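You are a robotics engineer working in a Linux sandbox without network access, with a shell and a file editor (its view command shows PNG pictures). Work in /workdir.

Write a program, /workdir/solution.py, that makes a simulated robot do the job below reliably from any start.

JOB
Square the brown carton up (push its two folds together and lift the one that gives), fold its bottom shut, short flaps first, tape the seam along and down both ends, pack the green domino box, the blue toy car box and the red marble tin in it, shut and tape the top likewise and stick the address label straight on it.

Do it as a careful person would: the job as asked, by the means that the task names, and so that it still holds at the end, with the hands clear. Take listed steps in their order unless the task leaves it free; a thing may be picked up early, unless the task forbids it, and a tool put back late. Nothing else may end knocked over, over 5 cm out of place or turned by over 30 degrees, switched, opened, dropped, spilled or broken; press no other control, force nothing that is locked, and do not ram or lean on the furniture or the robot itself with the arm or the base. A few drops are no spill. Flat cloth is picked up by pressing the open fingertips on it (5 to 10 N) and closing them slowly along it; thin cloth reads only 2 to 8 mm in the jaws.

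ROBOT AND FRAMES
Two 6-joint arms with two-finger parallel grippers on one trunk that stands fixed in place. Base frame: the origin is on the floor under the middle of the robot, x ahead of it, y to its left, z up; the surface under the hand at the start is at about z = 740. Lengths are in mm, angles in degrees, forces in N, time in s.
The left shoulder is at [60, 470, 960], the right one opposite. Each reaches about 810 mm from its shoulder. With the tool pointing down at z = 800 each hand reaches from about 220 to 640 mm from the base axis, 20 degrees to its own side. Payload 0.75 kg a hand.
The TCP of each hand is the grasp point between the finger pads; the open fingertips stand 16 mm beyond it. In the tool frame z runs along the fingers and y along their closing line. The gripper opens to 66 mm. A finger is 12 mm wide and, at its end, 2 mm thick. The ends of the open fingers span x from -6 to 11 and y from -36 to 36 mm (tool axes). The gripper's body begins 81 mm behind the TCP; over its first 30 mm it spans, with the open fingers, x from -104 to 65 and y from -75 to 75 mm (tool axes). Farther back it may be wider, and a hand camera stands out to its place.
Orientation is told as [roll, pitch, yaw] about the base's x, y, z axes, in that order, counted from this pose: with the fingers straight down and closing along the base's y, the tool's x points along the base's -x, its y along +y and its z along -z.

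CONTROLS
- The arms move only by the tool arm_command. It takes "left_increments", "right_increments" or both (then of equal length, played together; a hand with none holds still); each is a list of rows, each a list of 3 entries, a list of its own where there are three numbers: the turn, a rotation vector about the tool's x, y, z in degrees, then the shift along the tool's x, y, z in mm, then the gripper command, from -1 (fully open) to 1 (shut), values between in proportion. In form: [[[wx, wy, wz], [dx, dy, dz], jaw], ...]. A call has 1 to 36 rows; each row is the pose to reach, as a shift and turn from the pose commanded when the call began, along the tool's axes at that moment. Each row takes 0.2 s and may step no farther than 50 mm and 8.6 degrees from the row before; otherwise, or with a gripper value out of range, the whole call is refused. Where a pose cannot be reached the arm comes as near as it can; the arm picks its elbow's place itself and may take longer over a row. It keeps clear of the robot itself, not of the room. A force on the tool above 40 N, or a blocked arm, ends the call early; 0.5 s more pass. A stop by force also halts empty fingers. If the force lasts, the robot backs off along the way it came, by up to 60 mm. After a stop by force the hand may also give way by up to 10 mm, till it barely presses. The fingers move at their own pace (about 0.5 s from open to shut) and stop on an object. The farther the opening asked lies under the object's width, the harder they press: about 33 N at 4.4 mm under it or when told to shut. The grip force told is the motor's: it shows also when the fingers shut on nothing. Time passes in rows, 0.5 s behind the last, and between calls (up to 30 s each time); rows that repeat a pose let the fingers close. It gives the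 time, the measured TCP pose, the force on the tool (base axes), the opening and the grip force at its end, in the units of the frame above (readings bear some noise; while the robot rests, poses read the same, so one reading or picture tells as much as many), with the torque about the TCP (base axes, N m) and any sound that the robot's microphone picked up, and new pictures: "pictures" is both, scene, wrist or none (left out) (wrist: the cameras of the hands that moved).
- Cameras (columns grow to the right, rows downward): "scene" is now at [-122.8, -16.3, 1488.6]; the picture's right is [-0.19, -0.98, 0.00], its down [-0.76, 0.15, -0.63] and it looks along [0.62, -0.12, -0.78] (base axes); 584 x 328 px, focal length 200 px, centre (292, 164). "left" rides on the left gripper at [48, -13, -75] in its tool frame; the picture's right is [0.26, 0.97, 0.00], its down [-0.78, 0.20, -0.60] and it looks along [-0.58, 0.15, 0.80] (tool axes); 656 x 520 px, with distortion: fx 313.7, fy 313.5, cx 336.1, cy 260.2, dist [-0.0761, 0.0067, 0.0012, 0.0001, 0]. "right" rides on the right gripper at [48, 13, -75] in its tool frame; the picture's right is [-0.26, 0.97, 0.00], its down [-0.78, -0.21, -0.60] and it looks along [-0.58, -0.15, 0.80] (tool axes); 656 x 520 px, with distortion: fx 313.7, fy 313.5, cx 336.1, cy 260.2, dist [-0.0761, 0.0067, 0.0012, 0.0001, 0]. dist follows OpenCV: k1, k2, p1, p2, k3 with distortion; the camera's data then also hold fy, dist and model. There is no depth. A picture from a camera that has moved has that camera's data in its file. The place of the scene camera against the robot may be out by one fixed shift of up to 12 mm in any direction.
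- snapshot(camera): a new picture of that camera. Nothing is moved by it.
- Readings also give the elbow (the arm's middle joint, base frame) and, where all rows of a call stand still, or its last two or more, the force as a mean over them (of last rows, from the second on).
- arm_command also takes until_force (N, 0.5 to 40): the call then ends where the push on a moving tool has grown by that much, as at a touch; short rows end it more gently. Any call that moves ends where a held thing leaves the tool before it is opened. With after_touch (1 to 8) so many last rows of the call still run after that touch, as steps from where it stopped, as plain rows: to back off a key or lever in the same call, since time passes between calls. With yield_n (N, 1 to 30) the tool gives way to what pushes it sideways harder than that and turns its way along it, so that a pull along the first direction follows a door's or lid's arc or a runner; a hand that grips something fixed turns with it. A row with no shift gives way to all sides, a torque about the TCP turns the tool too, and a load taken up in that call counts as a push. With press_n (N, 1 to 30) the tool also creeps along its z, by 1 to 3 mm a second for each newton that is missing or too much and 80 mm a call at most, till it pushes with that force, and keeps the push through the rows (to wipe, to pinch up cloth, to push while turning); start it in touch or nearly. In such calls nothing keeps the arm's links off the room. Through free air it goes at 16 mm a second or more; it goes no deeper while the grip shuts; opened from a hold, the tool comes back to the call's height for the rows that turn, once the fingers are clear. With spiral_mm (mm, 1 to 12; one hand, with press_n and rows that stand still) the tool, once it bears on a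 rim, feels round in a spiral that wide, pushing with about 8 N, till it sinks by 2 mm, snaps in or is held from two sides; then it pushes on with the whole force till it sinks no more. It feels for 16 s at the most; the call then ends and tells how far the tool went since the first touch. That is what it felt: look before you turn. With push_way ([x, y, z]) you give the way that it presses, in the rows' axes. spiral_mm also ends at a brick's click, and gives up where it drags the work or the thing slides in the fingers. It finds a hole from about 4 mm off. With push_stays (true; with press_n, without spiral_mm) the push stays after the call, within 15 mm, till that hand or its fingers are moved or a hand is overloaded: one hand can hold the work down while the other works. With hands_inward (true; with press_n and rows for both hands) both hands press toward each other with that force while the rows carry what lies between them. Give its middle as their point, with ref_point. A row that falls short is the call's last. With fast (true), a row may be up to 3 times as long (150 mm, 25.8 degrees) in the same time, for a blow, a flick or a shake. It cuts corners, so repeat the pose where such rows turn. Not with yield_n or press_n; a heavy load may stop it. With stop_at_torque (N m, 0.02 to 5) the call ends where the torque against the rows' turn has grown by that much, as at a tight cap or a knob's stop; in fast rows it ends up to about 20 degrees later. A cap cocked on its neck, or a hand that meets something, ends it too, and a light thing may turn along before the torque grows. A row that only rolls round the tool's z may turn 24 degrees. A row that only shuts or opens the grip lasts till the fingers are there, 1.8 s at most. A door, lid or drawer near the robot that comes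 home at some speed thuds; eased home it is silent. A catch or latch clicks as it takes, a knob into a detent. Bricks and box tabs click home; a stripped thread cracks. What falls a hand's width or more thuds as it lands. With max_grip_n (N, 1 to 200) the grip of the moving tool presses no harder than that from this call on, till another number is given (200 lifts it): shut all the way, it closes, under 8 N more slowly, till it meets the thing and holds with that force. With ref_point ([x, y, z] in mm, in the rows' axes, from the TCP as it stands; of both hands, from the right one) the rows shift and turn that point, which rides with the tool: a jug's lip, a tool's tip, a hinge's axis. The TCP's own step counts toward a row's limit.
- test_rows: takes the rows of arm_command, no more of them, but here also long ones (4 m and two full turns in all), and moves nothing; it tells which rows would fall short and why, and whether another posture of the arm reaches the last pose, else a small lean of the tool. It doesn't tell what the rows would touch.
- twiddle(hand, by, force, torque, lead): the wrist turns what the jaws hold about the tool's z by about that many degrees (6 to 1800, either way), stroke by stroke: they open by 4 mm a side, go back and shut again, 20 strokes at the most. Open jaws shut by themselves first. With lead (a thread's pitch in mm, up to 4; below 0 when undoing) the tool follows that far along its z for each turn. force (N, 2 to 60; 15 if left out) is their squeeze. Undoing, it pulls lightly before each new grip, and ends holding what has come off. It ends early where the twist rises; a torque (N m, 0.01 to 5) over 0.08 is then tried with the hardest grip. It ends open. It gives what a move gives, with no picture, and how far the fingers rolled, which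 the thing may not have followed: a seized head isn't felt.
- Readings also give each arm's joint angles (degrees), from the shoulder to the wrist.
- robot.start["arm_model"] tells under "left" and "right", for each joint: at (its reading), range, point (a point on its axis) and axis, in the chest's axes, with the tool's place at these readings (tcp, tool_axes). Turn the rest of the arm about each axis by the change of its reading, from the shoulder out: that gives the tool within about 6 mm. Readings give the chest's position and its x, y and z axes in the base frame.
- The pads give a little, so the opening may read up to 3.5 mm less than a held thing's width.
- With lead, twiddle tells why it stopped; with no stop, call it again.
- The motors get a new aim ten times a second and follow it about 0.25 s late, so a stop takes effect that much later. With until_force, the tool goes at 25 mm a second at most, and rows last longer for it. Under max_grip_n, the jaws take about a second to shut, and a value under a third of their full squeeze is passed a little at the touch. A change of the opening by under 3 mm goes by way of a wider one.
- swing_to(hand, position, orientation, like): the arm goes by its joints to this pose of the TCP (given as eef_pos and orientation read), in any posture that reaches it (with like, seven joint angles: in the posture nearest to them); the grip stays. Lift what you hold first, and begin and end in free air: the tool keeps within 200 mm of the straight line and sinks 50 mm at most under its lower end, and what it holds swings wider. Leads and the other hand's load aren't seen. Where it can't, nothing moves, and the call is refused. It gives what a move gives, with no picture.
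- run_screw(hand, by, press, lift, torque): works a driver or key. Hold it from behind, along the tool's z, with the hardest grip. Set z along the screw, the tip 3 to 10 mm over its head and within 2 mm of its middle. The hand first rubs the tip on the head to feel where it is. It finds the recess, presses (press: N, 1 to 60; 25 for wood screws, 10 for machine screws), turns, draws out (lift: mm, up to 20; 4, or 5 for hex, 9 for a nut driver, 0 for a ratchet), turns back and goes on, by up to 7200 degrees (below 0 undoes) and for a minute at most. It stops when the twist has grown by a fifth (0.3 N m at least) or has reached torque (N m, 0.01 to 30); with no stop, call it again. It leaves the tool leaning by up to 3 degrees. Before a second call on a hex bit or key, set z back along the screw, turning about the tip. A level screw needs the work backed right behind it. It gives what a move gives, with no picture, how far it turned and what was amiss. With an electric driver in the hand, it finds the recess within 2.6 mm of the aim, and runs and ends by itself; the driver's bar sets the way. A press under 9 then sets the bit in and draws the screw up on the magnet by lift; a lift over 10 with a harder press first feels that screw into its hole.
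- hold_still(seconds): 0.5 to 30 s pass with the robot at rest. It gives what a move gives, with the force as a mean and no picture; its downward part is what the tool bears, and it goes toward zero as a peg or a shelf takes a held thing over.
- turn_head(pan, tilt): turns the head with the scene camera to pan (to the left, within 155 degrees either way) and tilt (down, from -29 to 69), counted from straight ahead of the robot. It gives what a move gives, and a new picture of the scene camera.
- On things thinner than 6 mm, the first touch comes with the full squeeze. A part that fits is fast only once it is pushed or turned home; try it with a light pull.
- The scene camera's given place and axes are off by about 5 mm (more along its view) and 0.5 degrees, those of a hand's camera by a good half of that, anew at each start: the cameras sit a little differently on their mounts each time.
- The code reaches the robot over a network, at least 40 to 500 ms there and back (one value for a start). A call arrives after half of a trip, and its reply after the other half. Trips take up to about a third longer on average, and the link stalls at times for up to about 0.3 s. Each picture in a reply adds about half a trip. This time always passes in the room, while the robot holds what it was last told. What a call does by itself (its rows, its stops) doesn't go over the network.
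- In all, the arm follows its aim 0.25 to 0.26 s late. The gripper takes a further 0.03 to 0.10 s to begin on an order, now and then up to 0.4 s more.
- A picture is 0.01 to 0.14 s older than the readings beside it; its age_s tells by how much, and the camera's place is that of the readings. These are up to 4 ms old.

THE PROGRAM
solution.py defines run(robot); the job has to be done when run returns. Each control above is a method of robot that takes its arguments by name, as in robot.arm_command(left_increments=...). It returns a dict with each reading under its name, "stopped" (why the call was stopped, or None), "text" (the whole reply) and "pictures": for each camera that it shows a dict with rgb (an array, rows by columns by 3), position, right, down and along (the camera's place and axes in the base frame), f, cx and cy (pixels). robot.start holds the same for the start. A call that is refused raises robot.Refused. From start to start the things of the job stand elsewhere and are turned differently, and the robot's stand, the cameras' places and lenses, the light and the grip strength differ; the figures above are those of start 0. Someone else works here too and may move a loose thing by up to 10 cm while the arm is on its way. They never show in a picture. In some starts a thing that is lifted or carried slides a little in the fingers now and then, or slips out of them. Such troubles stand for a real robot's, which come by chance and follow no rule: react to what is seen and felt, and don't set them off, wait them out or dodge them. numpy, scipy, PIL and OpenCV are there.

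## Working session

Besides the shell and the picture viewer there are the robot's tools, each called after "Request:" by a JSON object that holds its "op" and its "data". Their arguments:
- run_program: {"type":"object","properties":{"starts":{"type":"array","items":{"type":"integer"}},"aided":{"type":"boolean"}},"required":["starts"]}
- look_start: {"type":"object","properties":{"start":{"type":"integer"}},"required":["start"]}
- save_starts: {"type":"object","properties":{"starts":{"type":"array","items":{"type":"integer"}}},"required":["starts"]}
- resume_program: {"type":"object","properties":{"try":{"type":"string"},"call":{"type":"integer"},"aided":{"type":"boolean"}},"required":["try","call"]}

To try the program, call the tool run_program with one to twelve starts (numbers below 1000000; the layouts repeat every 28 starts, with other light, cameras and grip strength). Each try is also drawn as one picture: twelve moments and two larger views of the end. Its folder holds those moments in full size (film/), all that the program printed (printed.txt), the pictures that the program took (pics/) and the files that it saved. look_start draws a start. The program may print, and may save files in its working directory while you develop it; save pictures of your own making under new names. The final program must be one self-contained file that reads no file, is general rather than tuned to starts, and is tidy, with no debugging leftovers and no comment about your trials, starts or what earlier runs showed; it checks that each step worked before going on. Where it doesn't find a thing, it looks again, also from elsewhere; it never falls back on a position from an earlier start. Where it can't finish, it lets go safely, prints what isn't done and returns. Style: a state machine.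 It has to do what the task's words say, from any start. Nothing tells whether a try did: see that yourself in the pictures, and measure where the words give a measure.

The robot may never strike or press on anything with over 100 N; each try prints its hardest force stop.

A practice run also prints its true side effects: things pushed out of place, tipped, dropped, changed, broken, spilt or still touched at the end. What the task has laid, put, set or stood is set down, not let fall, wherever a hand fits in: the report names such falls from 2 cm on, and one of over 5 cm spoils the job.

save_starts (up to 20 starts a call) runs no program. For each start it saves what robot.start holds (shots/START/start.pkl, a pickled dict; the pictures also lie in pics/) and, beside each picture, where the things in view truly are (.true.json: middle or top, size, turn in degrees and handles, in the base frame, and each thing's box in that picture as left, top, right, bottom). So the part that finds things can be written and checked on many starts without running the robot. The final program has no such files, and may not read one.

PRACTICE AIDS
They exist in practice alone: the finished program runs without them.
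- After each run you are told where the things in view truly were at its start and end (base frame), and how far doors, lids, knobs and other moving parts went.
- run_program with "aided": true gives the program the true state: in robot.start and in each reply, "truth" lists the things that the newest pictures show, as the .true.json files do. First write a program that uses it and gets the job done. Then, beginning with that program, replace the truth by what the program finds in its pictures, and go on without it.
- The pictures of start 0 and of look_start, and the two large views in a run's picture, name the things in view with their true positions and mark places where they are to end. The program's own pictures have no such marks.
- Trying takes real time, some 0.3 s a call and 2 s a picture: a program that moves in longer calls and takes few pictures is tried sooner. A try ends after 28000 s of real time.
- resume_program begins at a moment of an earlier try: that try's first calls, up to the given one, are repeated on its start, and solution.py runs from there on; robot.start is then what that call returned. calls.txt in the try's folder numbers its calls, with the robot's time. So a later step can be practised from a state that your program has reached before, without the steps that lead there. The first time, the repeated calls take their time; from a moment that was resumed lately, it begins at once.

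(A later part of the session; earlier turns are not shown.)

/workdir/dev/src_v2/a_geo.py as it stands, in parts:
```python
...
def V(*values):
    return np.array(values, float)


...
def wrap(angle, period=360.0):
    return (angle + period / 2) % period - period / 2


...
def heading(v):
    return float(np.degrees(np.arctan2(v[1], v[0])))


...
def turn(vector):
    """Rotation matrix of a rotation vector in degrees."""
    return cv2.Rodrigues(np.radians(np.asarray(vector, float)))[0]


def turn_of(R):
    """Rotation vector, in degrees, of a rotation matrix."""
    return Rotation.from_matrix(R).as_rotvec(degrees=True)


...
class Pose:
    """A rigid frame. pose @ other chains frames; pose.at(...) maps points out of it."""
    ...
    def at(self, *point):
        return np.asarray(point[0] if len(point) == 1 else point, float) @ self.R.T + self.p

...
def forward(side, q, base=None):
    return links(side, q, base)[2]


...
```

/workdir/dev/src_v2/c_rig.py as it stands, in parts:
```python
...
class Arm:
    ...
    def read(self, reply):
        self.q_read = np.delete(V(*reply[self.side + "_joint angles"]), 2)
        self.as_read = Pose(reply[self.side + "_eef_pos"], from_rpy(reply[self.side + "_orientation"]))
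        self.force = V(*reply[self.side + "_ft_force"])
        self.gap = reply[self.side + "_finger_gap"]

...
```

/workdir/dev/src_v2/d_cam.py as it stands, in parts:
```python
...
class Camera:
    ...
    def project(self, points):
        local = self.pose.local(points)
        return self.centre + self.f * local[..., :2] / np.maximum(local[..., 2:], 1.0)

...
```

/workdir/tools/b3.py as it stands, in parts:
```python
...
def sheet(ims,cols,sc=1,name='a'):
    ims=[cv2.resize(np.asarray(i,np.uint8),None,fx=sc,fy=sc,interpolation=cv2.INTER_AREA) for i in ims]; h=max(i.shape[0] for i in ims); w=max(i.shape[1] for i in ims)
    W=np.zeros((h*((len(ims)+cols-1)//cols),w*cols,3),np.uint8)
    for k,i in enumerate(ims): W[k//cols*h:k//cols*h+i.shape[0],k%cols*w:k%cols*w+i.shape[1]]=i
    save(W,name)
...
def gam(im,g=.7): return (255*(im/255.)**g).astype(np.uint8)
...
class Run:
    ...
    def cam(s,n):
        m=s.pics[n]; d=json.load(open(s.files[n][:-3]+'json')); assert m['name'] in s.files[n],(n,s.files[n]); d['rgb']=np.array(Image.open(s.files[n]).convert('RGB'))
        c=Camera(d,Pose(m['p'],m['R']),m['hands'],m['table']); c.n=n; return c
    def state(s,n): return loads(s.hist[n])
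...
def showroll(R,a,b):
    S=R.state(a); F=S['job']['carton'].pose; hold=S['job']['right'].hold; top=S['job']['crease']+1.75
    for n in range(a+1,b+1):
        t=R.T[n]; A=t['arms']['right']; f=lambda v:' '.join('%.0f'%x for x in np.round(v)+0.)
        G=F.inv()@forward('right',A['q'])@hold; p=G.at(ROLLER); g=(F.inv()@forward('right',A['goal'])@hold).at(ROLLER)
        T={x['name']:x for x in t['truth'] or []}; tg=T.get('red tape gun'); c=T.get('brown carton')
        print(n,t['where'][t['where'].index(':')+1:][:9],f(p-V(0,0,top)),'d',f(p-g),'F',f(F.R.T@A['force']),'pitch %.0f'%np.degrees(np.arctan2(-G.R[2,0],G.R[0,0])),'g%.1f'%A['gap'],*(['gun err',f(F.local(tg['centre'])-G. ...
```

```bash
cd /workdir; tools/log 064 7 | tail -50; python3 - <<'E'
exec(open('tools/b3.py').read())
R=Run('064/7'); print(sorted(R.hist))
showroll(R,211,240)
E
```

```text
#92 t234 confirm carton q0.83 s0.87 d [-180 13 0] [0 0 -2] [45]
square: the carton does not stay square
#92 t234 == recover [440 -13] -92 [45] | [436 -11 742] -92 fb=1 lt=1 lw=45
#99 t251 == square [438 -11] -92 [45] | [436 -11 742] -92 fb=1 lt=1 lw=45
#118 t310 == stand_up [440 -89] -94 [88] | [438 -90 742] -94 fb=1 lt=1 lw=88
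#133 t350 == fold_bottom_ends [377 -58] -90 [1 4 2 1 3] | [288 -60 876] -90 bt=2 fb=1 lt=1 lw=89
#138 t367 ! fold_bottom_ends:1520 pinch_ends>move stopped in row 4 (left hand): the held thing left the tool
#139 t368 ! fold_bottom_ends:1520 pinch_ends>move stopped (left hand): the held thing left the tool
#141 t371 ! fold_bottom_ends:1520 pinch_ends>move stopped in row 1 (right hand): the held thing left the tool
#152 t393 == fold_bottom_sides [393 -56] -37 [3 95 95 -1 3] | [333 -124 876] -37 fb=1 ft=1 lb=105 lt=1 lw=88 rb=106
#166 t433 == hold_shut [393 -53] -38 [2 90 90 39 50] | [334 -123 876] -38 bb=47 fb=47 ft=2 lb=93 lt=1 lw=89 rb=98
#179 t464 confirm carton q0.67 s0.79 d [0 -2 0] [0 0 2] [4 90 90 93 55]
hold_shut: the flaps are not held down
#179 t464 == recover [391 -55] -36 [4 90 90 93 55] | [329 -128 876] -38 bb=91 bt=-3 fb=91 ft=6 lb=103 lt=1 lw=89 rb=101
#187 t485 confirm carton q0.85 s0.95 d [-14 0 0] [0 0 0] [4 90 90 52 55]
#187 t485 == hold_shut [380 -46] -36 [4 90 90 52 55] | [322 -114 876] -37 bb=54 fb=54 ft=1 lb=93 lt=1 lw=88 rb=97
#200 t516 confirm carton q0.66 s0.81 d [-1 -2 0] [0 0 2] [5 90 90 92 89]
#200 t516 == fetch_gun [378 -47] -34 [5 90 90 90 90] | [318 -120 876] -37 bb=90 bt=-3 fb=90 ft=6 lb=99 lt=1 lw=88 rb=97
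#211 t543 == tape [378 -47] -34 [5 90 90 90 90] | [318 -120 876] -36 bb=90 bt=-3 fb=90 ft=6 lb=99 lt=1 lw=88 rb=97
#235 t609 ! tape:1633 roll>move heard: snap
#244 t633 == check_tape [378 -47] -34 [5 90 90 90 90] | [321 -114 876] -36 bb=90 fb=90 ft=1 lb=93 lt=1 lw=88 rb=97
The seam is not taped.
#253 t659 == hold_shut [378 -45] -35 [4 90 90 93 143] | [321 -114 876] -36 bb=90 fb=90 ft=1 lb=93 lt=1 lw=88 rb=97
#266 t691 == fetch_gun [376 -45] -35 [4 90 90 90 90] | [319 -117 876] -36 bb=90 bt=-3 fb=90 ft=4 lb=94 lt=1 lw=88 rb=97
#275 t716 == tape [376 -45] -35 [4 90 90 90 90] | [319 -117 876] -36 bb=90 bt=-2 fb=90 ft=4 lb=94 lt=1 lw=88 rb=97
#301 t785 ! tape:1635 move>run heard: snap
#309 t806 == check_tape [376 -45] -35 [4 90 90 90 90] | [323 -108 876] -35 bb=90 bt=2 fb=90 ft=-1 lb=93 lt=1 lw=88 rb=97
#318 t829 == turn_over [379 -40] -35 [4 90 90 90 90] | [323 -108 876] -35 bb=90 bt=2 fb=90 ft=-1 lb=93 lt=1 lw=88 rb=97
#335 t882 == pack [397 -61] -35 [0 0 4 -3 5] | [344 -133 792] 144 bb=90 bt=1 fb=90 ft=-1 lb=90 lt=1 lw=88 rb=94
#340 t894 has_moved domino box q0.82 s0.98 d [-30 1 0] [0 0 0]
#343 t901 confirm domino box q0.99 s0.86 d [29 -2 0] [0 0 0]
#346 t907 has_moved domino box q0.83 s0.98 d [-28 1 0] [0 0 0]
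#349 t914 confirm domino box q0.99 s0.87 d [29 -1 0] [0 0 0]
#352 t920 has_moved domino box q0.85 s0.97 d [-22 1 0] [0 0 0]
#355 t927 confirm domino box q0.99 s0.88 d [22 -2 0] [0 0 0]
#358 t933 has_moved domino box q0.80 s0.98 d [-40 1 0] [0 0 0]
pack: the domino box could not be picked up
#359 t936 == recover [397 -61] -35 [0 0 4 -3 5] | [344 -133 792] 144 bb=90 bt=1 fb=90 ft=-1 lb=90 lt=1 lw=88 rb=94
#366 t950 == pack [397 -62] -35 [0 -1 4 -1 6] | [344 -133 792] 144 bb=90 bt=1 fb=90 ft=-1 lb=90 lt=1 lw=88 rb=94
#368 t955 confirm domino box q0.99 s0.82 d [40 -1 0] [0 0 0]
#371 t961 has_moved domino box q0.84 s0.97 d [-25 1 0] [0 0 0]
#374 t968 confirm domino box q0.98 s0.87 d [25 -1 0] [0 0 0]
#377 t974 has_moved domino box q0.83 s0.98 d [-30 2 0] [0 0 0]
#380 t981 confirm domino box q0.99 s0.85 d [31 -3 0] [0 0 0]
#383 t987 has_moved domino box q0.83 s0.98 d [-29 2 0] [0 0 0]
#386 t994 confirm domino box q0.98 s0.86 d [28 -1 0] [0 0 0]
#389 t1000 has_moved domino box q0.82 s0.98 d [-30 1 0] [0 0 0]
pack: the domino box could not be picked up
#390 t1003 == recover [397 -62] -35 [0 -1 4 -1 6] | [344 -133 792] 144 bb=90 bt=1 fb=90 ft=-1 lb=90 lt=1 lw=88 rb=94
#390 t1003 end
[0, 43, 49, 73, 92, 99, 118, 133, 152, 166, 179, 187, 200, 211, 244, 253, 266, 275, 309, 318, 335, 359, 366, 390]
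212 1608 trav 170 -17 -1 d 2 -1 -2 F -6 -5 -6 pitch 133 g21.9 gun err -1 1 0 c -8 -94 136 -36.0
213 1608 trav 162 1 31 d 2 1 1 F -5 -5 -7 pitch 134 g21.9 gun err 0 1 0 c -8 -94 136 -36.0
214 1611 roll 160 0 -44 d 0 0 -2 F 1 0 -2 pitch 134 g21.9 gun err 0 0 0 c -8 -94 136 -36.0
215 1612 roll 136 0 -45 d 1 0 -3 F 10 8 -5 pitch 135 g21.9 gun err 0 1 -1 c -8 -94 136 -36.0
216 1613 roll 134 2 -46 d -1 2 -4 F 15 7 -4 pitch 134 g21.9 gun err 1 1 -1 c -8 -94 136 -36.0
217 1614 roll 135 -2 -77 d 1 -2 -13 F 7 0 -1 pitch 133 g21.9 gun err 0 2 0 c -8 -94 136 -36.0
218 1615 roll 135 1 -48 d 0 1 -4 F 5 0 -8 pitch 133 g21.9 gun err 0 1 0 c -8 -94 136 -36.0
219 1616 roll 135 1 -7 d 0 1 -2 F 5 0 -8 pitch 133 g21.9 gun err 0 2 0 c -8 -94 136 -36.0
220 1618 roll 119 3 18 d -12 3 4 F 0 1 -8 pitch 135 g21.9 gun err 0 0 0 c -8 -94 136 -36.0
221 1620 roll 101 -1 10 d -8 -1 -2 F 8 8 1 pitch 121 g21.8 gun err -1 1 0 c -8 -94 136 -36.0
222 1621 roll 71 -2 9 d -9 -2 -3 F 5 6 5 pitch 101 g21.8 gun err -1 1 1 c -8 -94 136 -36.0 heard: rip
223 1622 roll 8 -2 9 d -7 -2 0 F 3 6 6 pitch 96 g21.8 gun err -1 2 1 c -8 -94 136 -36.0 heard: rip, rip
224 1623 hold 7 -2 8 d -8 -2 0 F 2 6 6 pitch 96 g21.8 gun err -1 1 1 c -8 -94 136 -36.0
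225 1623 hold 5 -1 10 d -10 -1 1 F 2 4 5 pitch 96 g21.8 gun err 0 1 0 c -9 -91 136 -36.0
226 1623 hold 6 -2 9 d -9 -2 0 F 2 4 4 pitch 96 g21.8 gun err -1 1 0 c -9 -91 136 -36.0
227 1623 hold 6 -2 9 d -9 -2 0 F 2 5 3 pitch 96 g21.8 gun err -1 1 0 c -9 -91 136 -36.0
228 1624 roll -56 -4 9 d -6 -4 0 F 1 -4 -1 pitch 85 g21.8 gun err 0 1 0 c -9 -91 136 -36.0 heard: rip, rip, rip
229 1625 roll -109 -1 9 d 4 -1 0 F 4 -5 2 pitch 58 g21.8 gun err -1 1 2 c -9 -91 136 -36.0 heard: rip, rip, rip
230 1627 roll -145 -6 -12 d -8 -6 -18 F 5 -7 -6 pitch 39 g21.8 gun err -2 0 1 c -9 -91 136 -36.0
231 1629 roll -135 -1 -25 d 1 -1 -11 F 4 -7 -4 pitch 27 g21.8 gun err -1 0 1 c -8 -91 136 -36.0
232 1630 roll -134 -1 -41 d 1 -1 -11 F -13 9 -5 pitch 30 g21.9 gun err -1 0 1 c -8 -91 136 -36.0 heard: rip
233 1631 roll -134 -2 -71 d 0 -2 -11 F -12 7 -6 pitch 34 g21.8 gun err -1 0 1 c -8 -90 136 -36.0
234 1632 roll -133 0 -68 d 1 0 -6 F -10 7 -4 pitch 41 g21.8 gun err -2 0 1 c -8 -90 136 -36.0
235 1633 roll -143 2 -59 d -8 2 3 F -10 7 0 pitch 60 g21.9 gun err -1 -1 1 c -8 -90 136 -36.0 heard: snap
236 1634 roll -162 0 -63 d -3 0 -3 F 5 -7 -6 pitch 56 g21.9 gun err -1 0 1 c -8 -90 136 -36.0
237 1635 move -171 -1 57 d -2 -1 -3 F 7 -8 -9 pitch 55 g21.9 gun err -1 -1 1 c -8 -90 136 -36.0
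238 1636 pres -172 -1 57 d -3 -1 -3 F 5 -7 -8 pitch 56 g21.9 gun err -2 0 1 c -8 -90 136 -36.0
239 1637 move -172 -1 57 d -3 -1 -3 F 6 -7 -8 pitch 56 g21.9 gun err -2 0 0 c -9 -87 136 -36.0
240 1638 put_ 486 -216 -73 d -3 -1 -5 F 0 0 -6 pitch -7 g21.8 gun err -2 -1 -1 c -9 -87 136 -36.0
```

```bash
cd /workdir; python3 - <<'E'
exec(open('tools/b3.py').read())
R=Run('064/7')
showroll(R,275,303)
print([ (n,R.pics[n]['name']) for n in R.pics if 200<n<320])
T={t['name']:t for t in R.T[215]['truth']}
for k,v in T.items(): print(k,v)
E
sed -n 1,80p dev/e28.py; cat dev/e29.py
```

```text
276 1608 trav 162 0 29 d 2 0 -1 F -11 -8 -8 pitch 135 g21.8 gun err -1 -1 -1 c -6 -92 136 -36.0
277 1608 trav 161 0 25 d 1 0 -5 F 10 7 -2 pitch 135 g21.8 gun err -1 -1 -1 c -6 -92 136 -36.0
278 1611 roll 162 1 -44 d 2 1 -2 F 2 1 -2 pitch 135 g21.8 gun err -1 -1 -1 c -6 -92 136 -36.0
279 1612 roll 136 1 -44 d 1 1 -2 F 10 8 -6 pitch 135 g21.8 gun err -1 -1 -1 c -6 -92 136 -36.0
280 1613 roll 136 1 -45 d 1 1 -3 F 14 7 -4 pitch 133 g21.8 gun err -1 -1 -1 c -6 -92 136 -36.0 heard: rip
281 1614 roll 136 -1 -74 d 0 -1 -10 F 3 -3 -2 pitch 133 g21.8 gun err -1 -1 -1 c -6 -92 136 -36.0
282 1615 roll 136 1 -46 d 0 1 -2 F 4 0 -8 pitch 133 g21.8 gun err -1 -1 -1 c -6 -92 136 -36.0
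283 1616 roll 136 1 -6 d 0 1 -1 F 5 0 -8 pitch 133 g21.8 gun err -1 0 0 c -6 -92 136 -36.0 heard: rip
284 1618 roll 121 3 18 d -12 3 5 F 0 0 -8 pitch 135 g21.8 gun err -1 -1 -1 c -6 -92 136 -36.0 heard: rip
285 1620 roll 101 -1 11 d -8 -1 -1 F 7 7 2 pitch 121 g21.8 gun err -1 -1 -1 c -6 -92 136 -36.0
286 1621 roll 71 -1 10 d -9 -1 -1 F 5 7 5 pitch 101 g21.8 gun err -1 0 -1 c -6 -92 136 -36.0 heard: rip, rip
287 1622 roll 8 -1 10 d -7 -1 0 F 2 6 4 pitch 96 g21.8 gun err -1 -1 0 c -6 -92 136 -36.0 heard: rip, rip
288 1623 hold 7 -2 10 d -8 -2 0 F 4 5 7 pitch 96 g21.8 gun err -1 0 0 c -6 -92 136 -36.0
289 1623 hold 6 -2 10 d -9 -2 -1 F 2 5 5 pitch 96 g21.8 gun err -1 0 1 c -6 -84 136 -36.0
290 1623 hold 7 -2 11 d -8 -2 0 F 2 4 4 pitch 96 g21.8 gun err -1 0 -1 c -6 -86 136 -36.0
291 1623 hold 6 -2 10 d -9 -2 0 F 3 4 4 pitch 96 g21.8 gun err -1 -1 0 c -6 -86 136 -36.0
292 1624 roll -56 -3 11 d -6 -3 1 F 2 -7 -3 pitch 85 g21.8 gun err 0 0 -1 c -6 -86 136 -36.0 heard: rip, rip, rip
293 1625 roll -109 -1 11 d 5 -1 0 F 5 -6 4 pitch 58 g21.8 gun err 0 0 0 c -6 -85 136 -36.0 heard: rip, rip, rip
294 1627 roll -146 -6 -11 d -9 -6 -19 F 7 -6 -6 pitch 39 g21.8 gun err 0 0 0 c -6 -84 136 -36.0
295 1629 roll -136 -1 -24 d 0 -1 -10 F 4 -7 -4 pitch 27 g21.8 gun err 0 0 0 c -6 -84 136 -36.0
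296 1630 roll -134 -2 -40 d 1 -2 -10 F -12 8 -6 pitch 30 g21.8 gun err 0 0 0 c -6 -84 136 -36.0 heard: rip
297 1631 roll -133 -2 -71 d 0 -2 -11 F -10 6 -6 pitch 34 g21.8 gun err 0 0 -1 c -6 -84 136 -36.0
298 1632 roll -134 0 -68 d 0 0 -6 F -9 8 -6 pitch 42 g21.9 gun err 0 0 0 c -6 -84 136 -36.0
299 1633 roll -143 2 -59 d -9 2 3 F -11 7 -2 pitch 60 g21.9 gun err 0 -1 0 c -6 -84 136 -36.0
300 1634 roll -161 -1 -62 d -2 -1 -2 F 5 -7 -5 pitch 56 g21.9 gun err -1 0 0 c -6 -84 136 -36.0
301 1635 move -172 -1 57 d -3 -1 -3 F 7 -8 -8 pitch 55 g21.9 gun err 0 0 0 c -6 -84 136 -36.0 heard: snap
302 1636 pres -172 -1 57 d -3 -1 -3 F 6 -8 -8 pitch 55 g21.9 gun err 0 -1 0 c -6 -84 136 -36.0
303 1637 move -172 -1 57 d -3 -1 -3 F 5 -7 -7 pitch 56 g21.9 gun err 0 0 0 c -8 -82 136 -35.0
[(202, 'right'), (206, 'right'), (246, 'left'), (248, 'right'), (249, 'scene'), (251, 'right'), (253, 'right'), (255, 'right'), (257, 'scene'), (265, 'right'), (266, 'scene'), (268, 'right'), (271, 'right'), (311, 'left'), (313, 'right'), (314, 'scene'), (316, 'right'), (318, 'right')]
brown carton {'name': 'brown carton', 'centre': [318.0, -120.0, 876.0], 'size': [240.0, 101.0, 4.0], 'yaw': -36.0, 'tilt': 90, 'foot_top_z': [825.0, 927.0]}
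green domino box {'name': 'green domino box', 'centre': [370.0, 183.0, 758.0], 'size': [140.0, 50.0, 36.0], 'yaw': 28.0, 'tilt': 0, 'foot_top_z': [740.0, 776.0]}
brown carton inside {'name': 'brown carton inside', 'top': [369.0, -50.0, 921.0], 'size': [228.0, 158.0], 'yaw': -36.0}
blue toy car box {'name': 'blue toy car box', 'centre': [471.0, 357.0, 760.0], 'size': [110.0, 45.0, 40.0], 'yaw': -71.0, 'tilt': 0, 'foot_top_z': [740.0, 780.0]}
red marble tin {'name': 'red marble tin', 'centre': [293.0, -446.0, 766.0], 'size': [56.0, 56.0, 52.0], 'yaw': -81.0, 'tilt': 0, 'foot_top_z': [740.0, 792.0]}
address label {'name': 'address label', 'centre': [579.0, 170.0, 815.0], 'size': [92.0, 100.0, 0.0], 'yaw': -119.0, 'tilt': 0, 'foot_top_z': [814.0, 816.0]}
brown carton left bottom flap {'name': 'brown carton left bottom flap', 'centre': [307.0, -6.0, 916.0], 'handles': [[351.0, -7.0, 911.0]], 'moves': 'turns', 'axis': [0.63, 0.78, 0.0], 'pivot': [274.0, 20.0, 923.0], 'now': 98.7, 'shut_open': [90.0, 0.0]}
red tape gun {'name': 'red tape gun', 'centre': [602.0, -199.0, 950.0], 'size': [307.0, 125.0, 58.0], 'yaw': 142.0, 'tilt': 93, 'foot_top_z': [796.0, 1105.0], 'handles': [[644.0, -233.0, 1029.0]]}
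brown carton left wall {'name': 'brown carton left wall', 'centre': [274.0, 20.0, 876.0], 'moves': 'turns', 'axis': [0.0, 0.0, 1.0], 'pivot': [328.0, 86.0, 876.0], 'now': 87.8, 'shut_open': [90.0, 0.0]}
brown carton back bottom flap {'name': 'brown carton back bottom flap', 'centre': [400.0, -19.0, 927.0], 'handles': [[411.0, -70.0, 926.0]], 'moves': 'turns', 'axis': [0.8, -0.59, 0.0], 'pivot': [426.0, 16.0, 927.0], 'now': 90.4, 'shut_open': [90.0, 0.0]}
brown carton front bottom flap {'name': 'brown carton front bottom flap', 'centre': [343.0, -86.0, 926.0], 'handles': [[333.0, -34.0, 926.0]], 'moves': 'turns', 'axis': [-0.8, 0.59, 0.0], 'pivot': [318.0, -120.0, 927.0], 'now': 90.5, 'shut_open': [90.0, 0.0]}
brown carton back wall {'name': 'brown carton back wall', 'centre': [426.0, 16.0, 876.0], 'moves': 'turns', 'axis': [0.0, 0.0, 1.0], 'pivot': [521.0, -57.0, 876.0], 'now': 92.2, 'shut_open': [90.0, 0.0]}
brown carton left top flap {'name': 'brown carton left top flap', 'centre': [275.0, 20.0, 786.0], 'handles': [[275.0, 20.0, 751.0]], 'moves': 'turns', 'axis': [-0.63, -0.78, 0.0], 'pivot': [274.0, 20.0, 829.0], 'now': 0.9, 'shut_open': [90.0, 0.0]}
brown carton right bottom flap {'name': 'brown carton right bottom flap', 'centre': [436.0, -98.0, 917.0], 'handles': [[392.0, -98.0, 913.0]], 'moves': 'turns', 'axis': [-0.63, -0.78, 0.0], 'pivot': [470.0, -125.0, 923.0], 'now': 97.3, 'shut_open': [90.0, 0.0]}
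brown carton back top flap {'name': 'brown carton back top flap', 'centre': [427.0, 18.0, 783.0], 'handles': [[429.0, 19.0, 748.0]], 'moves': 'turns', 'axis': [-0.8, 0.59, 0.0], 'pivot': [426.0, 16.0, 826.0], 'now': -3.0, 'shut_open': [90.0, 0.0]}
brown carton front top flap {'name': 'brown carton front top flap', 'centre': [321.0, -116.0, 782.0], 'handles': [[323.0, -113.0, 748.0]], 'moves': 'turns', 'axis': [0.8, -0.59, 0.0], 'pivot': [318.0, -120.0, 825.0], 'now': 6.3, 'shut_open': [90.0, 0.0]}
def main(robot):
    g = resumed(robot); L, R = g.arms; H = 187 + 1.75; E = 123.75; r = 11.5
    truth(); K = kpose(); u, w = K.R[:, 0], K.R[:, 1]; MEM['K'] = K
    tool = lambda uu, z, a: gun_at(K.at(uu, 0, z), -u, a) @ MEM['gun'].inv()
    def roller(): return K.local((R.pose @ MEM['gun']).at(143, -49, 0))
    def st(tag):
        t = tr().get('red tape gun'); Gp = R.pose @ MEM['gun']
        print(tag, '#%d' % g.calls, 'K', roller(), 'F', R.force @ K.R, R.gap, *([Gp.local(t['centre']), Gp.local(t['handles'][0])] if t else []))
    def go(tag, uu, z, a, fu, fz, **k):
        ok = g.move({R: tool(uu, z, a)}, push={R: fu * u + fz * UP}, **{**dict(step=6, spin=4), **k}); st(tag)
        if not ok: raise Trouble(tag)
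    F = 7; D = 7
    go('ready', E + 35, H - 58, 135, 0, 0, step=25, spin=6)
    go('touch', E + r, H - 58, 135, 0, 0)
    go('press', E + r, H - 58, 135, -F, 0, hold=2); uf = roller()[0]
    go('up', uf, H - 45, 135, -F, D)
    go('up', uf, H - 5, 135, -F, D)
    z = H + r + 2
    for k in range(4):
        go('over', uf - 3, z, 135, -F + 2, D)
        if dry() or roller()[2] > H + r - 4: break
        z += 5
    go('edge', E - 14, H + r + 1, 120, -D, -F + 3)
    go('top', 80, H + r, 100, -D, -F); zt = roller()[2]
    go('top', 15, zt, 95, -D, -F); truth()
    g.run({L: [L.q_goal] * 2}, push={L: 0 * UP}); g.move({L: L.goal + 25 * UP}, jaws={L: [SHUT]})
    d = K.R @ V(-cosd(50), sind(50), 0)
    side = lambda z: tip(K.at(-30, 66, H + z), axes(-d * sind(45) - UP * cosd(45), x=d))
    g.move({L: [side(25), side(2)]}); g.run({L: [L.q_goal] * 3}, push={L: -22 * UP}); repk('side')
    go('top', -50, zt, 85, -D, -F)
    go('top', -E + 10, zt, 60, -D, -F)
    x = -E - r - 2
    for k in range(4):
        go('over', x, zt - 3, 40, -D, -F + 2)
        if dry() or roller()[0] < -E - r + 4: break
        x -= 5
    go('edge', -E - r - 1, H - 14, 22, F - 3, -D)
    go('down', -E - r, H - 30, 20, F, -D); un = roller()[0]
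    go('down', un, H - 70, 20, F, -D); snap('scene', 'down')
    for a in (35, 45, 52, 60): go('pitch %d' % a, un, H - 70, a, 5, -3, spin=3)
    go('away', -E - 50, H - 70, 40, 0, 0); snap('scene', 'away'); st('away')
    g.move({R: tool(-E - 70, H + 60, 40)})
    g.run({L: [L.q_goal] * 2}, push={L: 0 * UP}); g.move({L: L.goal + 60 * UP + 60 * w}); repk('free')
    carton_block(K, 195)
    GUN = Pose((521, -446, 769), Rz(-10)); P = GUN @ MEM['gun'].inv()
    g.travel(R, P + V(0, 0, 90), P); g.move({R: P + 10 * UP}); g.move({R: P}, step=4); g.grip({R: jaw_for(44)}); R.load = np.zeros((0, 3)); g.move({R: P + V(-20, 0, 90)}); g.grip({R: OPEN})
    g.travel(R, best_look(R, K.at(E + 130, -60, H + 110), K.at(E, 0, H - 10))); snap(R, 'far'); print(tr().get('red tape gun'))
    g.travel(R, best_look(R, K.at(-E - 110, -50, H + 130), K.at(-E, 0, H - 10), 850)); snap(R, 'near'); snap('scene', 'end')
def main(robot):
    g = resumed(robot); L, R = g.arms; H = 187 + 1.75; E = 123.75; r = 11.5
    K = MEM['K']; u, w = K.R[:, 0], K.R[:, 1]
    tool = lambda uu, z, a: gun_at(K.at(uu, 0, z), -u, a) @ MEM['gun'].inv()
    def roller(): return K.local((R.pose @ MEM['gun']).at(143, -49, 0))
    def st(tag): print(tag, '#%d' % g.calls, 'K', roller(), 'F', R.force @ K.R, R.gap)
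    def go(tag, uu, z, a, fu, fz, **k):
        ok = g.move({R: tool(uu, z, a)}, push={R: fu * u + fz * UP}, **{**dict(step=6, spin=4), **k}); st(tag)
        if not ok: raise Trouble(tag)
    un = -E - r
    go('down', un, H - 58, 20, 6, 2)
    for a in (32, 40, 46, 52, 58, 64): go('pitch %d' % a, un, H - 58, a, 6, 3, spin=3)
    snap('scene', 'tilt')
    for d in (10, 20, 30, 45, 60, 75, 90, 105, 120): go('away %d' % d, un - d, H - 58 + 0.3 * d, 50, 0, 3)
    snap('scene', 'away')
```

```bash
cd /workdir; python3 - <<'E'
exec(open('tools/b3.py').read())
R=Run('064/7')
sheet([gam(R.cam(n).rgb) for n in (206,251,253,271,316,318)],3,.75)
E
```

```text
(no output)
```

View /workdir/view/a.png

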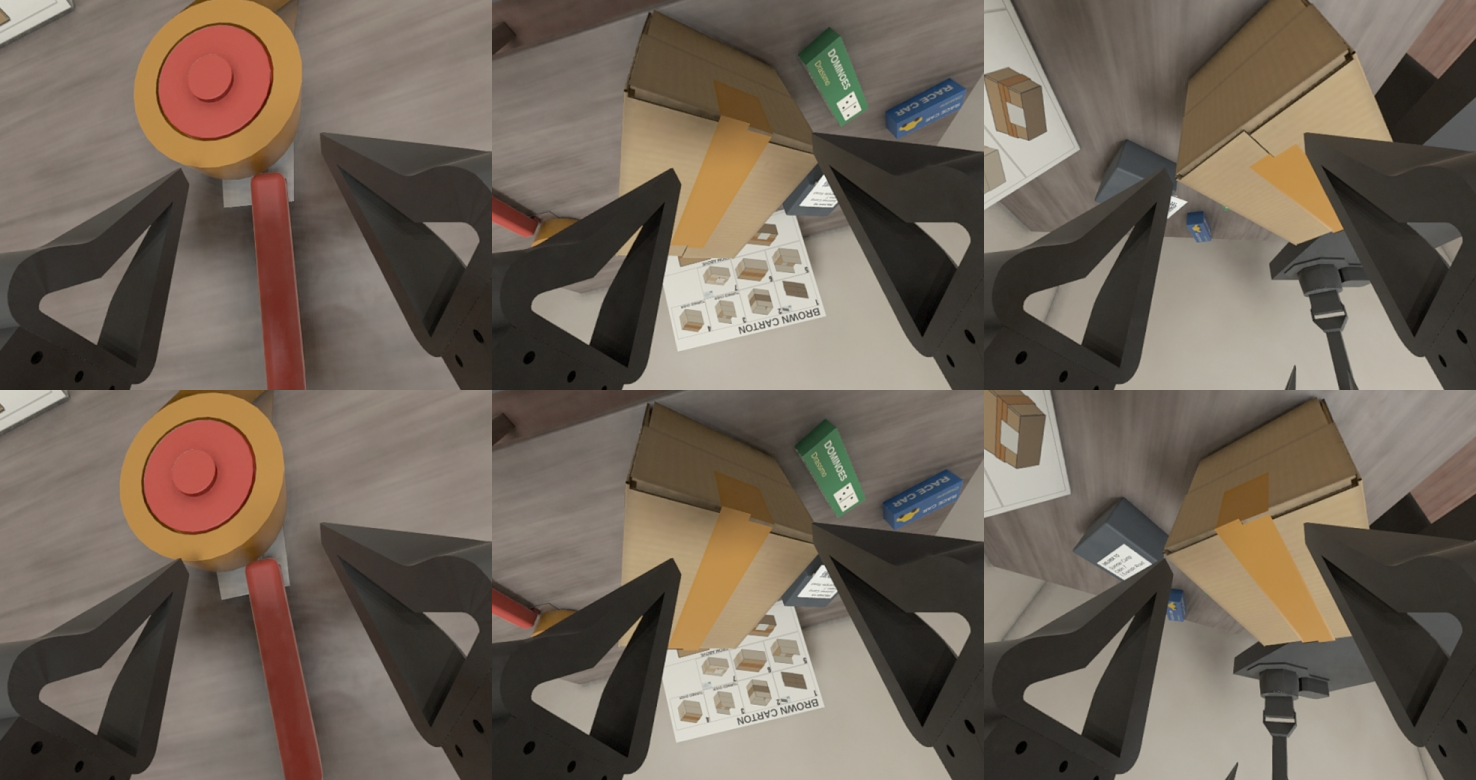

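```bash
cd /workdir; python3 - <<'E'
exec(open('tools/b3.py').read())
R=Run('064/7'); out=[]
for n in (202,268,255):
    c=R.cam(n); G=Pose(*R.T[n+1]['things']['tape gun'][:2]); p=c.project(G.at(130,-30,30)).astype(int); print(p)
    im=cv2.getRectSubPix(gam(c.rgb),(220,220),tuple(map(float,p))); out.append(cv2.resize(im,None,fx=2.3,fy=2.3,interpolation=cv2.INTER_CUBIC))
sheet(out,3)
E
ls runs | grep -v cal_ | tr '\n' ' '; grep -l "touch #" runs/*/printed.txt
```

```text
[277 296]
[291 297]
[290 297]
003_start0 004_start0 004_start7 005_start7 006_start7 007_start7 008_start7 009_start7 010_start7 011_start7 012_start7 013_start7 014_start7 015_start7 016_start7 017_start7 018_start7 019_start7 020_start7 021_start7 022_start7 023_start7 024_start7 025_start7 026_start7 027_start7 028_start7 029_start7 030_start7 031_start7 032_start7 033_start7 034_start7 035_start7 036_start0 036_start3 036_start7 037_start7 038_start7 039_start7 040_start7 041_start7 042_start7 043_start7 044_start7 045_start7 046_start7 047_start7 048_start7 049_start7 050_start7 051_start7 052_start7 053_start7 054_start7 055_start7 056_start7 057_start7 058_start7 059_start7 060_start7 061_start0 061_start12 061_start22 061_start25 061_start7 061_start8 062_start25 062_start8 063_start25 063_start7 064_start25 064_start7 064_start8 ba_0.pkl ba_7.pkl sight_0.pk sight_12.pk sight_22.pk sight_25.pk sight_7.pk sight_8.pk truecams.pk runs/043_start7/printed.txt
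runs/047_start7/printed.txt
runs/048_start7/printed.txt
runs/057_start7/printed.txt
runs/060_start7/printed.txt
```

View /workdir/view/a.png

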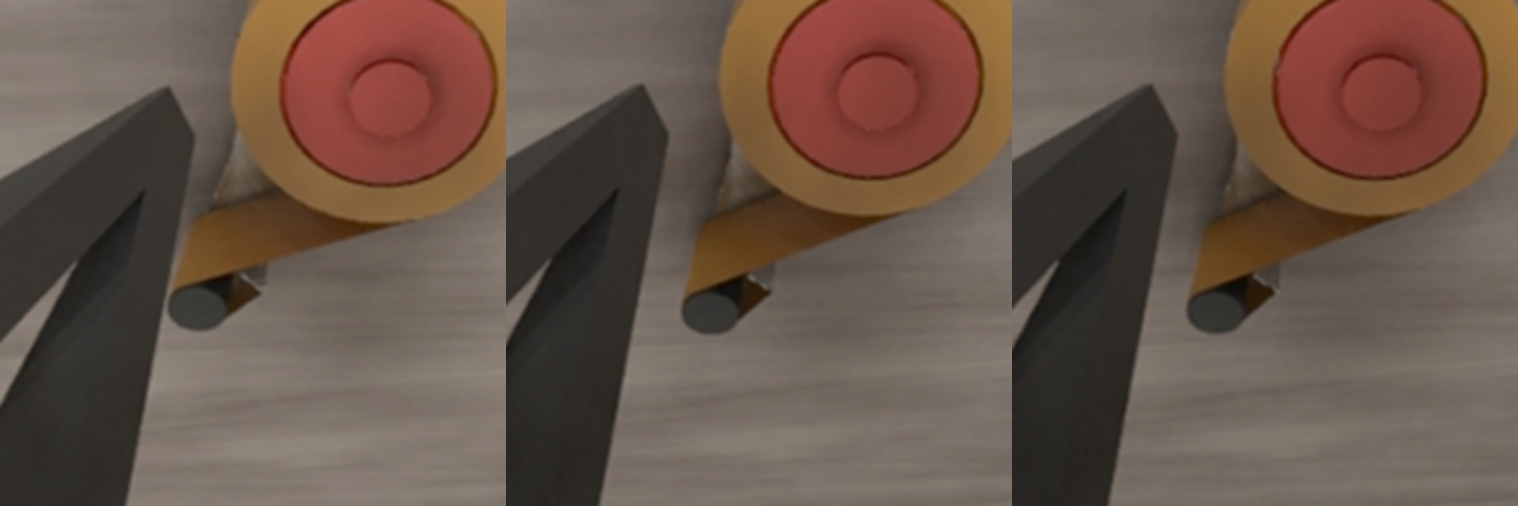

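```bash
cd /workdir; for r in 043 047 048 057 060; do echo "== $r"; grep -v '^ *$' runs/${r}_start7/printed.txt | grep -A14 "^ready #" | cut -c1-150 | head -16; done; sed -n 1,60p dev/e39.py | grep -n "go(" | head -12
```

```text
== 043
== 047
ready #152 K [158.6  -4.6 117.6] F [-8.  -6.6 -3.7] 22.0 [ 2.2 -1.  -1.4] [-91.1 -20.3  -0.3]
touch #153 K [134.2  -2.2 117.8] F [ 9.2  7.5 -6. ] 22.0 [ 2.  -1.4 -1.6] [-90.5 -20.6  -1.1]
press #154 K [133.2  -1.5 115.6] F [13.3  6.4 -5.4] 22.0 [ 1.9 -1.2 -2.4] [-91.2 -20.8  -1.5]
up #155 K [132.6  -3.1 138. ] F [ 3.9  0.3 -8.1] 22.1 [ 2.3 -1.3 -1.9] [-91.5 -20.7  -1.2]
  #156 heard: rip
up #156 K [132.7  -0.8 177.3] F [ 4.9  0.6 -7.9] 22.1 [ 2.6 -0.7 -2.1] [-90.6 -20.2  -1.6]
  #157 heard: rip
edge 45 #157 K [132.2  -7.  175.7] F [11.5  7.7 -4.2] 22.1 [ 2.5 -1.1 -2.4] [-90.2 -21.   -2.3]
edge 90 #158 K [131.8 -10.1 174.5] F [10.   6.5 -2.3] 22.1 [ 2.7 -0.7 -2.1] [-90.4 -20.5  -2.5]
top #159 K [107.7 -12.7 176.8] F [12.   6.5 -3.2] 23.7 [ 0.6  3.2 -4.2] [-89.4 -28.1  -0.9]
  #160 stopped in row 14 (right hand): the arm was blocked; the commanded pose is now the measured one
top #160 K [ 91.7 -19.1 187.7] F [ 2.4 -2.2 -4.1] 24.1 [ 0.4  4.9 -4.8] [-89.3 -28.6  -1.1]
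side #165 [327.4 -40.9] 876.0 -30 90 bb=55 fb=53 ft=1 lb=89 rb=91 rw=90
top #166 K [ 25.3  -7.  206.1] F [ 25.4  -6.3 -10. ] 23.7 [  6.1   4.  -10.9] [-81.7 -26.6   7.4]
  #167 stopped in row 5 (right hand): the arm was blocked; the commanded pose is now the measured one
== 048
ready #152 K [159.6  -4.1 121.5] F [-8.4 -6.8 -3.4] 22.0 [ 3.3 -1.1 -0.9] [-90.4 -20.2  -1.5]
touch #153 K [135.9  -2.8 121.4] F [ 9.3  5.7 -6.6] 22.0 [ 2.9 -0.7 -1.9] [-90.7 -19.9  -1. ]
press #154 K [134.2  -1.9 119.6] F [ 8.3  2.8 -6.7] 22.0 [ 2.7 -0.8 -2.5] [-90.8 -20.6  -2. ]
  #155 heard: rip
up #155 K [133.5   1.7 144. ] F [ 3.4  0.7 -7.9] 22.0 [ 2.5 -0.5 -1.7] [-90.3 -19.7  -1.5]
  #156 heard: rip
up #156 K [133.2   2.3 182. ] F [ 3.6  1.  -7.9] 22.0 [ 2.9 -0.1 -1.7] [-90.1 -20.2  -1.2]
  #157 heard: rip
over #157 K [122.8   2.7 206.8] F [ 0.4  0.4 -7.8] 22.0 [ 3.2 -1.2 -1.8] [-90.4 -20.1  -1.9]
  #158 heard: rip
edge #158 K [ 94.2   0.7 201.4] F [8.3 6.  1.9] 22.0 [ 3.  -1.8 -2. ] [-90.3 -20.5  -1.9]
  #159 heard: rip
top #159 K [ 64.    0.5 201.8] F [4.6 5.6 7.2] 22.0 [ 3.  -1.5 -2.2] [-90.2 -19.7  -1.6]
  #160 heard: rip, rip
top #160 K [  0.3  -1.  202.9] F [3.5 5.5 5.2] 22.0 [ 3.8 -2.1 -3. ] [-88.9 -19.2  -2.3]
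== 057
ready #321 K [159.7   1.   40.1] F [ 2.  2. -2.] 21.9 [ 2.1 -1.6 -1. ] [-91.  -19.8  -0.8]
touch #322 K [140.8  -0.1  38.4] F [10.  7. -8.] 21.9 [ 2.3 -2.  -1.1] [-91.5 -18.6  -0.3]
  #323 heard: rip
press #323 K [139.6   0.8  38.4] F [11.  1. -7.] 22.0 [ 2.3 -0.4 -1.1] [-91.1 -19.7  -0.9]
  #324 heard: rip
up #324 K [139.8   1.3  58.8] F [ 3.  0. -9.] 21.9 [ 2.8 -1.5 -1.5] [-90.6 -20.6  -0.7]
  #325 heard: snap, rip
up #325 K [140.4   2.   98.9] F [ 4.  1. -8.] 21.9 [ 3.1 -1.2 -1. ] [-90.8 -20.7  -0.4]
  #326 heard: rip
over #326 K [127.8   3.8 122.4] F [-0. -0. -8.] 21.9 [ 3.1 -1.2 -1.5] [-90.1 -20.8  -0.3]
  #327 heard: rip
edge #327 K [ 99.   -0.8 116.8] F [6. 5. 0.] 21.9 [ 3.6 -1.6 -1.9] [-90.1 -19.   -0.4]
  #328 heard: rip
top #328 K [ 69.8  -0.4 117.3] F [5. 5. 5.] 21.9 [ 3.2 -2.2 -2.1] [-90.3 -19.   -0.8]
  #329 heard: rip, rip
== 060
ready #322 K [159.7   0.2  68.3] F [ 1.  2. -7.] 21.9 [ 2.8 -1.9 -0.8] [-90.8 -19.5  -0.9]
touch #323 K [141.2  -0.4  68.7] F [11.  7. -7.] 21.9 [ 2.8 -1.4 -0.7] [-90.4 -18.8  -0.6]
  #324 heard: rip
press #324 K [139.8   0.5  66.6] F [13.  5. -7.] 22.0 [ 1.9 -1.  -1.5] [-91.1 -20.1  -0.4]
  #325 heard: rip, snap, rip
back #325 K [139.8  -1.7  38.7] F [ 3. -2. -2.] 21.9 [ 2.4 -1.  -1.2] [-91.2 -19.9  -0.7]
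  #326 heard: rip, snap, rip
up #326 K [140.   -0.   66.4] F [ 4.  1. -9.] 21.9 [ 1.7 -1.6 -1.5] [-91.4 -20.8  -1.2]
  #327 heard: rip
up #327 K [140.2   0.6  97.1] F [ 4.  1. -8.] 21.9 [ 3.  -1.4 -1.2] [-90.1 -20.3  -1.3]
  #328 heard: rip
over #328 K [127.6   2.3 120.7] F [-1. -0. -8.] 21.9 [ 2.6 -1.5 -1.3] [-90.  -20.3  -1. ]
  #329 heard: rip
edge #329 K [100.8  -0.4 116.5] F [7. 8. 0.] 21.9 [ 3.  -2.1 -1.3] [-90.6 -19.8  -0.4]
  #330 heard: rip
10:    def go(tag, uu, z, a, fu, fz, **k):
14:    go('ready', E + 35, H - 33, 135, 0, 0)
15:    go('touch', E + r, H - 33, 135, 0, 0)
16:    go('press', E + r, H - 33, 135, -F, 0, hold=2); uf = roller()[0]
17:    go('back', uf, H - 54, 135, -F, -D, hold=1)
18:    go('up', uf, H - 35, 135, -F, D)
19:    go('up', uf, H - 5, 135, -F, D)
22:        go('over', uf - 3, z, 135, -F + 2, D)
25:    go('edge', E - 14, H + r + 1, 120, -D, -F + 1)
26:    go('top', 80, H + r, 100, -D, -F - 2); zt = roller()[2]
27:    go('top', 15, zt, 95, -D, -F - 2); truth()
32:    go('top', -50, zt, 85, -D, -F - 2)
```

```bash
cd /workdir; cat >> tools/b3.py <<'E'
def gun_axes(t):
    """true axes of the gun from its centre, handle, yaw and tilt"""
    from scipy.optimize import least_squares
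    def f(v,R0):
        R=turn(v)@R0; return np.r_[(R@V(-93,-19,0)-(V(*t['handles'][0])-t['centre']))/3, wrap(heading(R[:,0])-t['yaw'])*np.hypot(*R[:2,0]), np.degrees(np.arccos(R[2,2]))-t['tilt']]
    return lambda R0: turn(least_squares(f,np.zeros(3),args=(R0,)).x)@R0
def showgun(R,a,b):
    S=R.state(a); F=S['job']['carton'].pose; hold=S['job']['right'].hold
    for n in range(a+1,b+1):
        t=R.T[n]; A=t['arms']['right']; T={x['name']:x for x in t['truth'] or []}; tg=T.get('red tape gun')
        if not tg: continue
        G=forward('right',A['q'])@hold; Gg=forward('right',A['goal'])@hold; Rt=gun_axes(tg)(G.R)
        ax=lambda M:'%5.1f %5.1f'%(wrap(heading(M[:,2])+90,180),np.degrees(np.arcsin(M[2,2])))
        w=[wrap(heading(x['axis'])+90,180) for k,x in T.items() if 'left' in k and 'flap' in k]
        print(n,t['where'][t['where'].index(':')+1:][:9],'roller normal/tilt: goal',ax(Gg.R),'read',ax(G.R),'true',ax(Rt),'in hand',turn_of(G.R.T@Rt).round(1),'wall',np.round(w[:1],1),*t['extra'])
E
python3 - <<'E'
exec(open('tools/b3.py').read())
R=Run('064/7'); showgun(R,211,234); print(); showgun(R,275,286)
E
```

```text
212 1608 trav roller normal/tilt: goal -36.3   6.6 read -35.9   6.6 true -37.1   4.0 in hand [-0.9  2.7 -1.5] wall [-38.9]
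213 1608 trav roller normal/tilt: goal -34.4   0.0 read -34.4  -0.1 true -35.1  -3.0 in hand [-1.6  2.5 -1.1] wall [-38.9]
214 1611 roll roller normal/tilt: goal -34.4   0.0 read -34.1  -0.1 true -35.1  -3.0 in hand [-1.4  2.7 -0.9] wall [-38.9]
215 1612 roll roller normal/tilt: goal -34.4   0.0 read -34.1  -0.1 true -35.0  -3.0 in hand [-1.3  2.7 -1.1] wall [-38.9]
216 1613 roll roller normal/tilt: goal -34.4   0.0 read -33.8  -0.5 true -35.0  -3.0 in hand [-0.9  2.6 -0.3] wall [-38.9]
217 1614 roll roller normal/tilt: goal -34.4   0.0 read -33.0  -0.1 true -33.9  -3.0 in hand [-1.3  2.8 -0.4] wall [-38.5]
218 1615 roll roller normal/tilt: goal -34.4   0.0 read -32.9  -0.9 true -34.8  -3.0 in hand [-0.1  2.8 -0.1] wall [-38.5]
219 1616 roll roller normal/tilt: goal -34.4   0.0 read -32.9  -1.1 true -33.8  -4.0 in hand [-1.3  2.8 -0.5] wall [-38.5]
220 1618 roll roller normal/tilt: goal -34.4  -0.0 read -32.6  -0.6 true -34.9  -2.9 in hand [-0.1  3.2 -0.5] wall [-38.5]
221 1620 roll roller normal/tilt: goal -34.4  -0.0 read -34.3   0.9 true -34.9  -2.0 in hand [-1.   2.7 -1.4] wall [-38.5]
222 1621 roll roller normal/tilt: goal -34.4   0.0 read -34.6   0.6 true -33.5  -1.9 in hand [-1.5  2.2 -1.2] wall [-38.5] heard: rip
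223 1622 roll roller normal/tilt: goal -34.4  -0.0 read -34.5   0.5 true -34.0  -2.0 in hand [-0.8  2.4 -1.7] wall [-38.5] heard: rip, rip
224 1623 hold roller normal/tilt: goal -34.4  -0.0 read -34.6   0.4 true -38.2  -1.2 in hand [ 3.5  2.  -1.4] wall [-38.5]
225 1623 hold roller normal/tilt: goal -34.4  -0.0 read -34.6   0.2 true -34.9  -1.8 in hand [ 0.   2.1 -1.4] wall [-38.5]
226 1623 hold roller normal/tilt: goal -34.4  -0.0 read -34.6   0.4 true -34.9  -1.8 in hand [ 0.   2.2 -1.4] wall [-38.5]
227 1623 hold roller normal/tilt: goal -34.4  -0.0 read -34.6   0.4 true -34.9  -1.8 in hand [ 0.   2.2 -1.4] wall [-38.5]
228 1624 roll roller normal/tilt: goal -34.4   0.0 read -34.1   0.2 true -37.4  -1.8 in hand [ 3.4  1.8 -1.1] wall [-38.9] heard: rip, rip, rip
229 1625 roll roller normal/tilt: goal -34.4   0.0 read -32.9   0.9 true -33.4   1.0 in hand [ 0.3 -0.3 -0.5] wall [-38.9] heard: rip, rip, rip
230 1627 roll roller normal/tilt: goal -34.4   0.0 read -34.0   1.6 true -34.5   2.0 in hand [-0.  -0.7 -0.7] wall [-38.9]
231 1629 roll roller normal/tilt: goal -34.4   0.0 read -35.2   0.2 true -36.1  -0.0 in hand [ 0.6 -0.7 -0.9] wall [-38.9]
232 1630 roll roller normal/tilt: goal -34.4   0.0 read -35.7  -0.1 true -37.0   0.0 in hand [ 0.5 -1.2 -1.5] wall [-38.5] heard: rip
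233 1631 roll roller normal/tilt: goal -34.4   0.0 read -36.0   0.0 true -37.2  -0.0 in hand [ 0.7 -0.9 -1.2] wall [-38.5]
234 1632 roll roller normal/tilt: goal -34.4   0.0 read -35.7  -0.3 true -36.8   0.0 in hand [ 0.5 -1.1 -1.8] wall [-38.5]

276 1608 trav roller normal/tilt: goal -34.7  -0.0 read -34.5  -0.0 true -34.0  -0.0 in hand [-0.3 -0.3 -0.9] wall [-38.1]
277 1608 trav roller normal/tilt: goal -34.7  -0.0 read -34.5   0.1 true -34.0   0.0 in hand [-0.5 -0.4 -1. ] wall [-38.1]
278 1611 roll roller normal/tilt: goal -34.7  -0.0 read -34.6  -0.1 true -34.0  -0.0 in hand [-0.4 -0.4 -0.8] wall [-38.1]
279 1612 roll roller normal/tilt: goal -34.7  -0.0 read -34.5  -0.1 true -34.0  -0.0 in hand [-0.3 -0.4 -1. ] wall [-38.1]
280 1613 roll roller normal/tilt: goal -34.7  -0.0 read -34.0  -0.5 true -34.1  -0.0 in hand [ 0.3 -0.3 -0.7] wall [-38.1] heard: rip
281 1614 roll roller normal/tilt: goal -34.7  -0.0 read -33.7  -0.1 true -33.0  -0.0 in hand [-0.4 -0.6 -0.9] wall [-38.1]
282 1615 roll roller normal/tilt: goal -34.7  -0.0 read -33.3  -1.0 true -32.9  -1.0 in hand [-0.3 -0.2 -0.4] wall [-38.1]
283 1616 roll roller normal/tilt: goal -34.7   0.0 read -33.1  -1.1 true -32.9  -1.0 in hand [-0.  -0.2 -0.4] wall [-38.1] heard: rip
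284 1618 roll roller normal/tilt: goal -34.7  -0.0 read -32.9  -0.6 true -33.0  -0.0 in hand [ 0.5 -0.4 -0.5] wall [-38.1] heard: rip
285 1620 roll roller normal/tilt: goal -34.7  -0.0 read -34.4   0.9 true -34.6   1.0 in hand [ 0.2 -0.  -1.2] wall [-38.1]
286 1621 roll roller normal/tilt: goal -34.7  -0.0 read -35.0   0.6 true -35.2   0.9 in hand [ 0.3 -0.2 -1.2] wall [-38.1] heard: rip, rip
```

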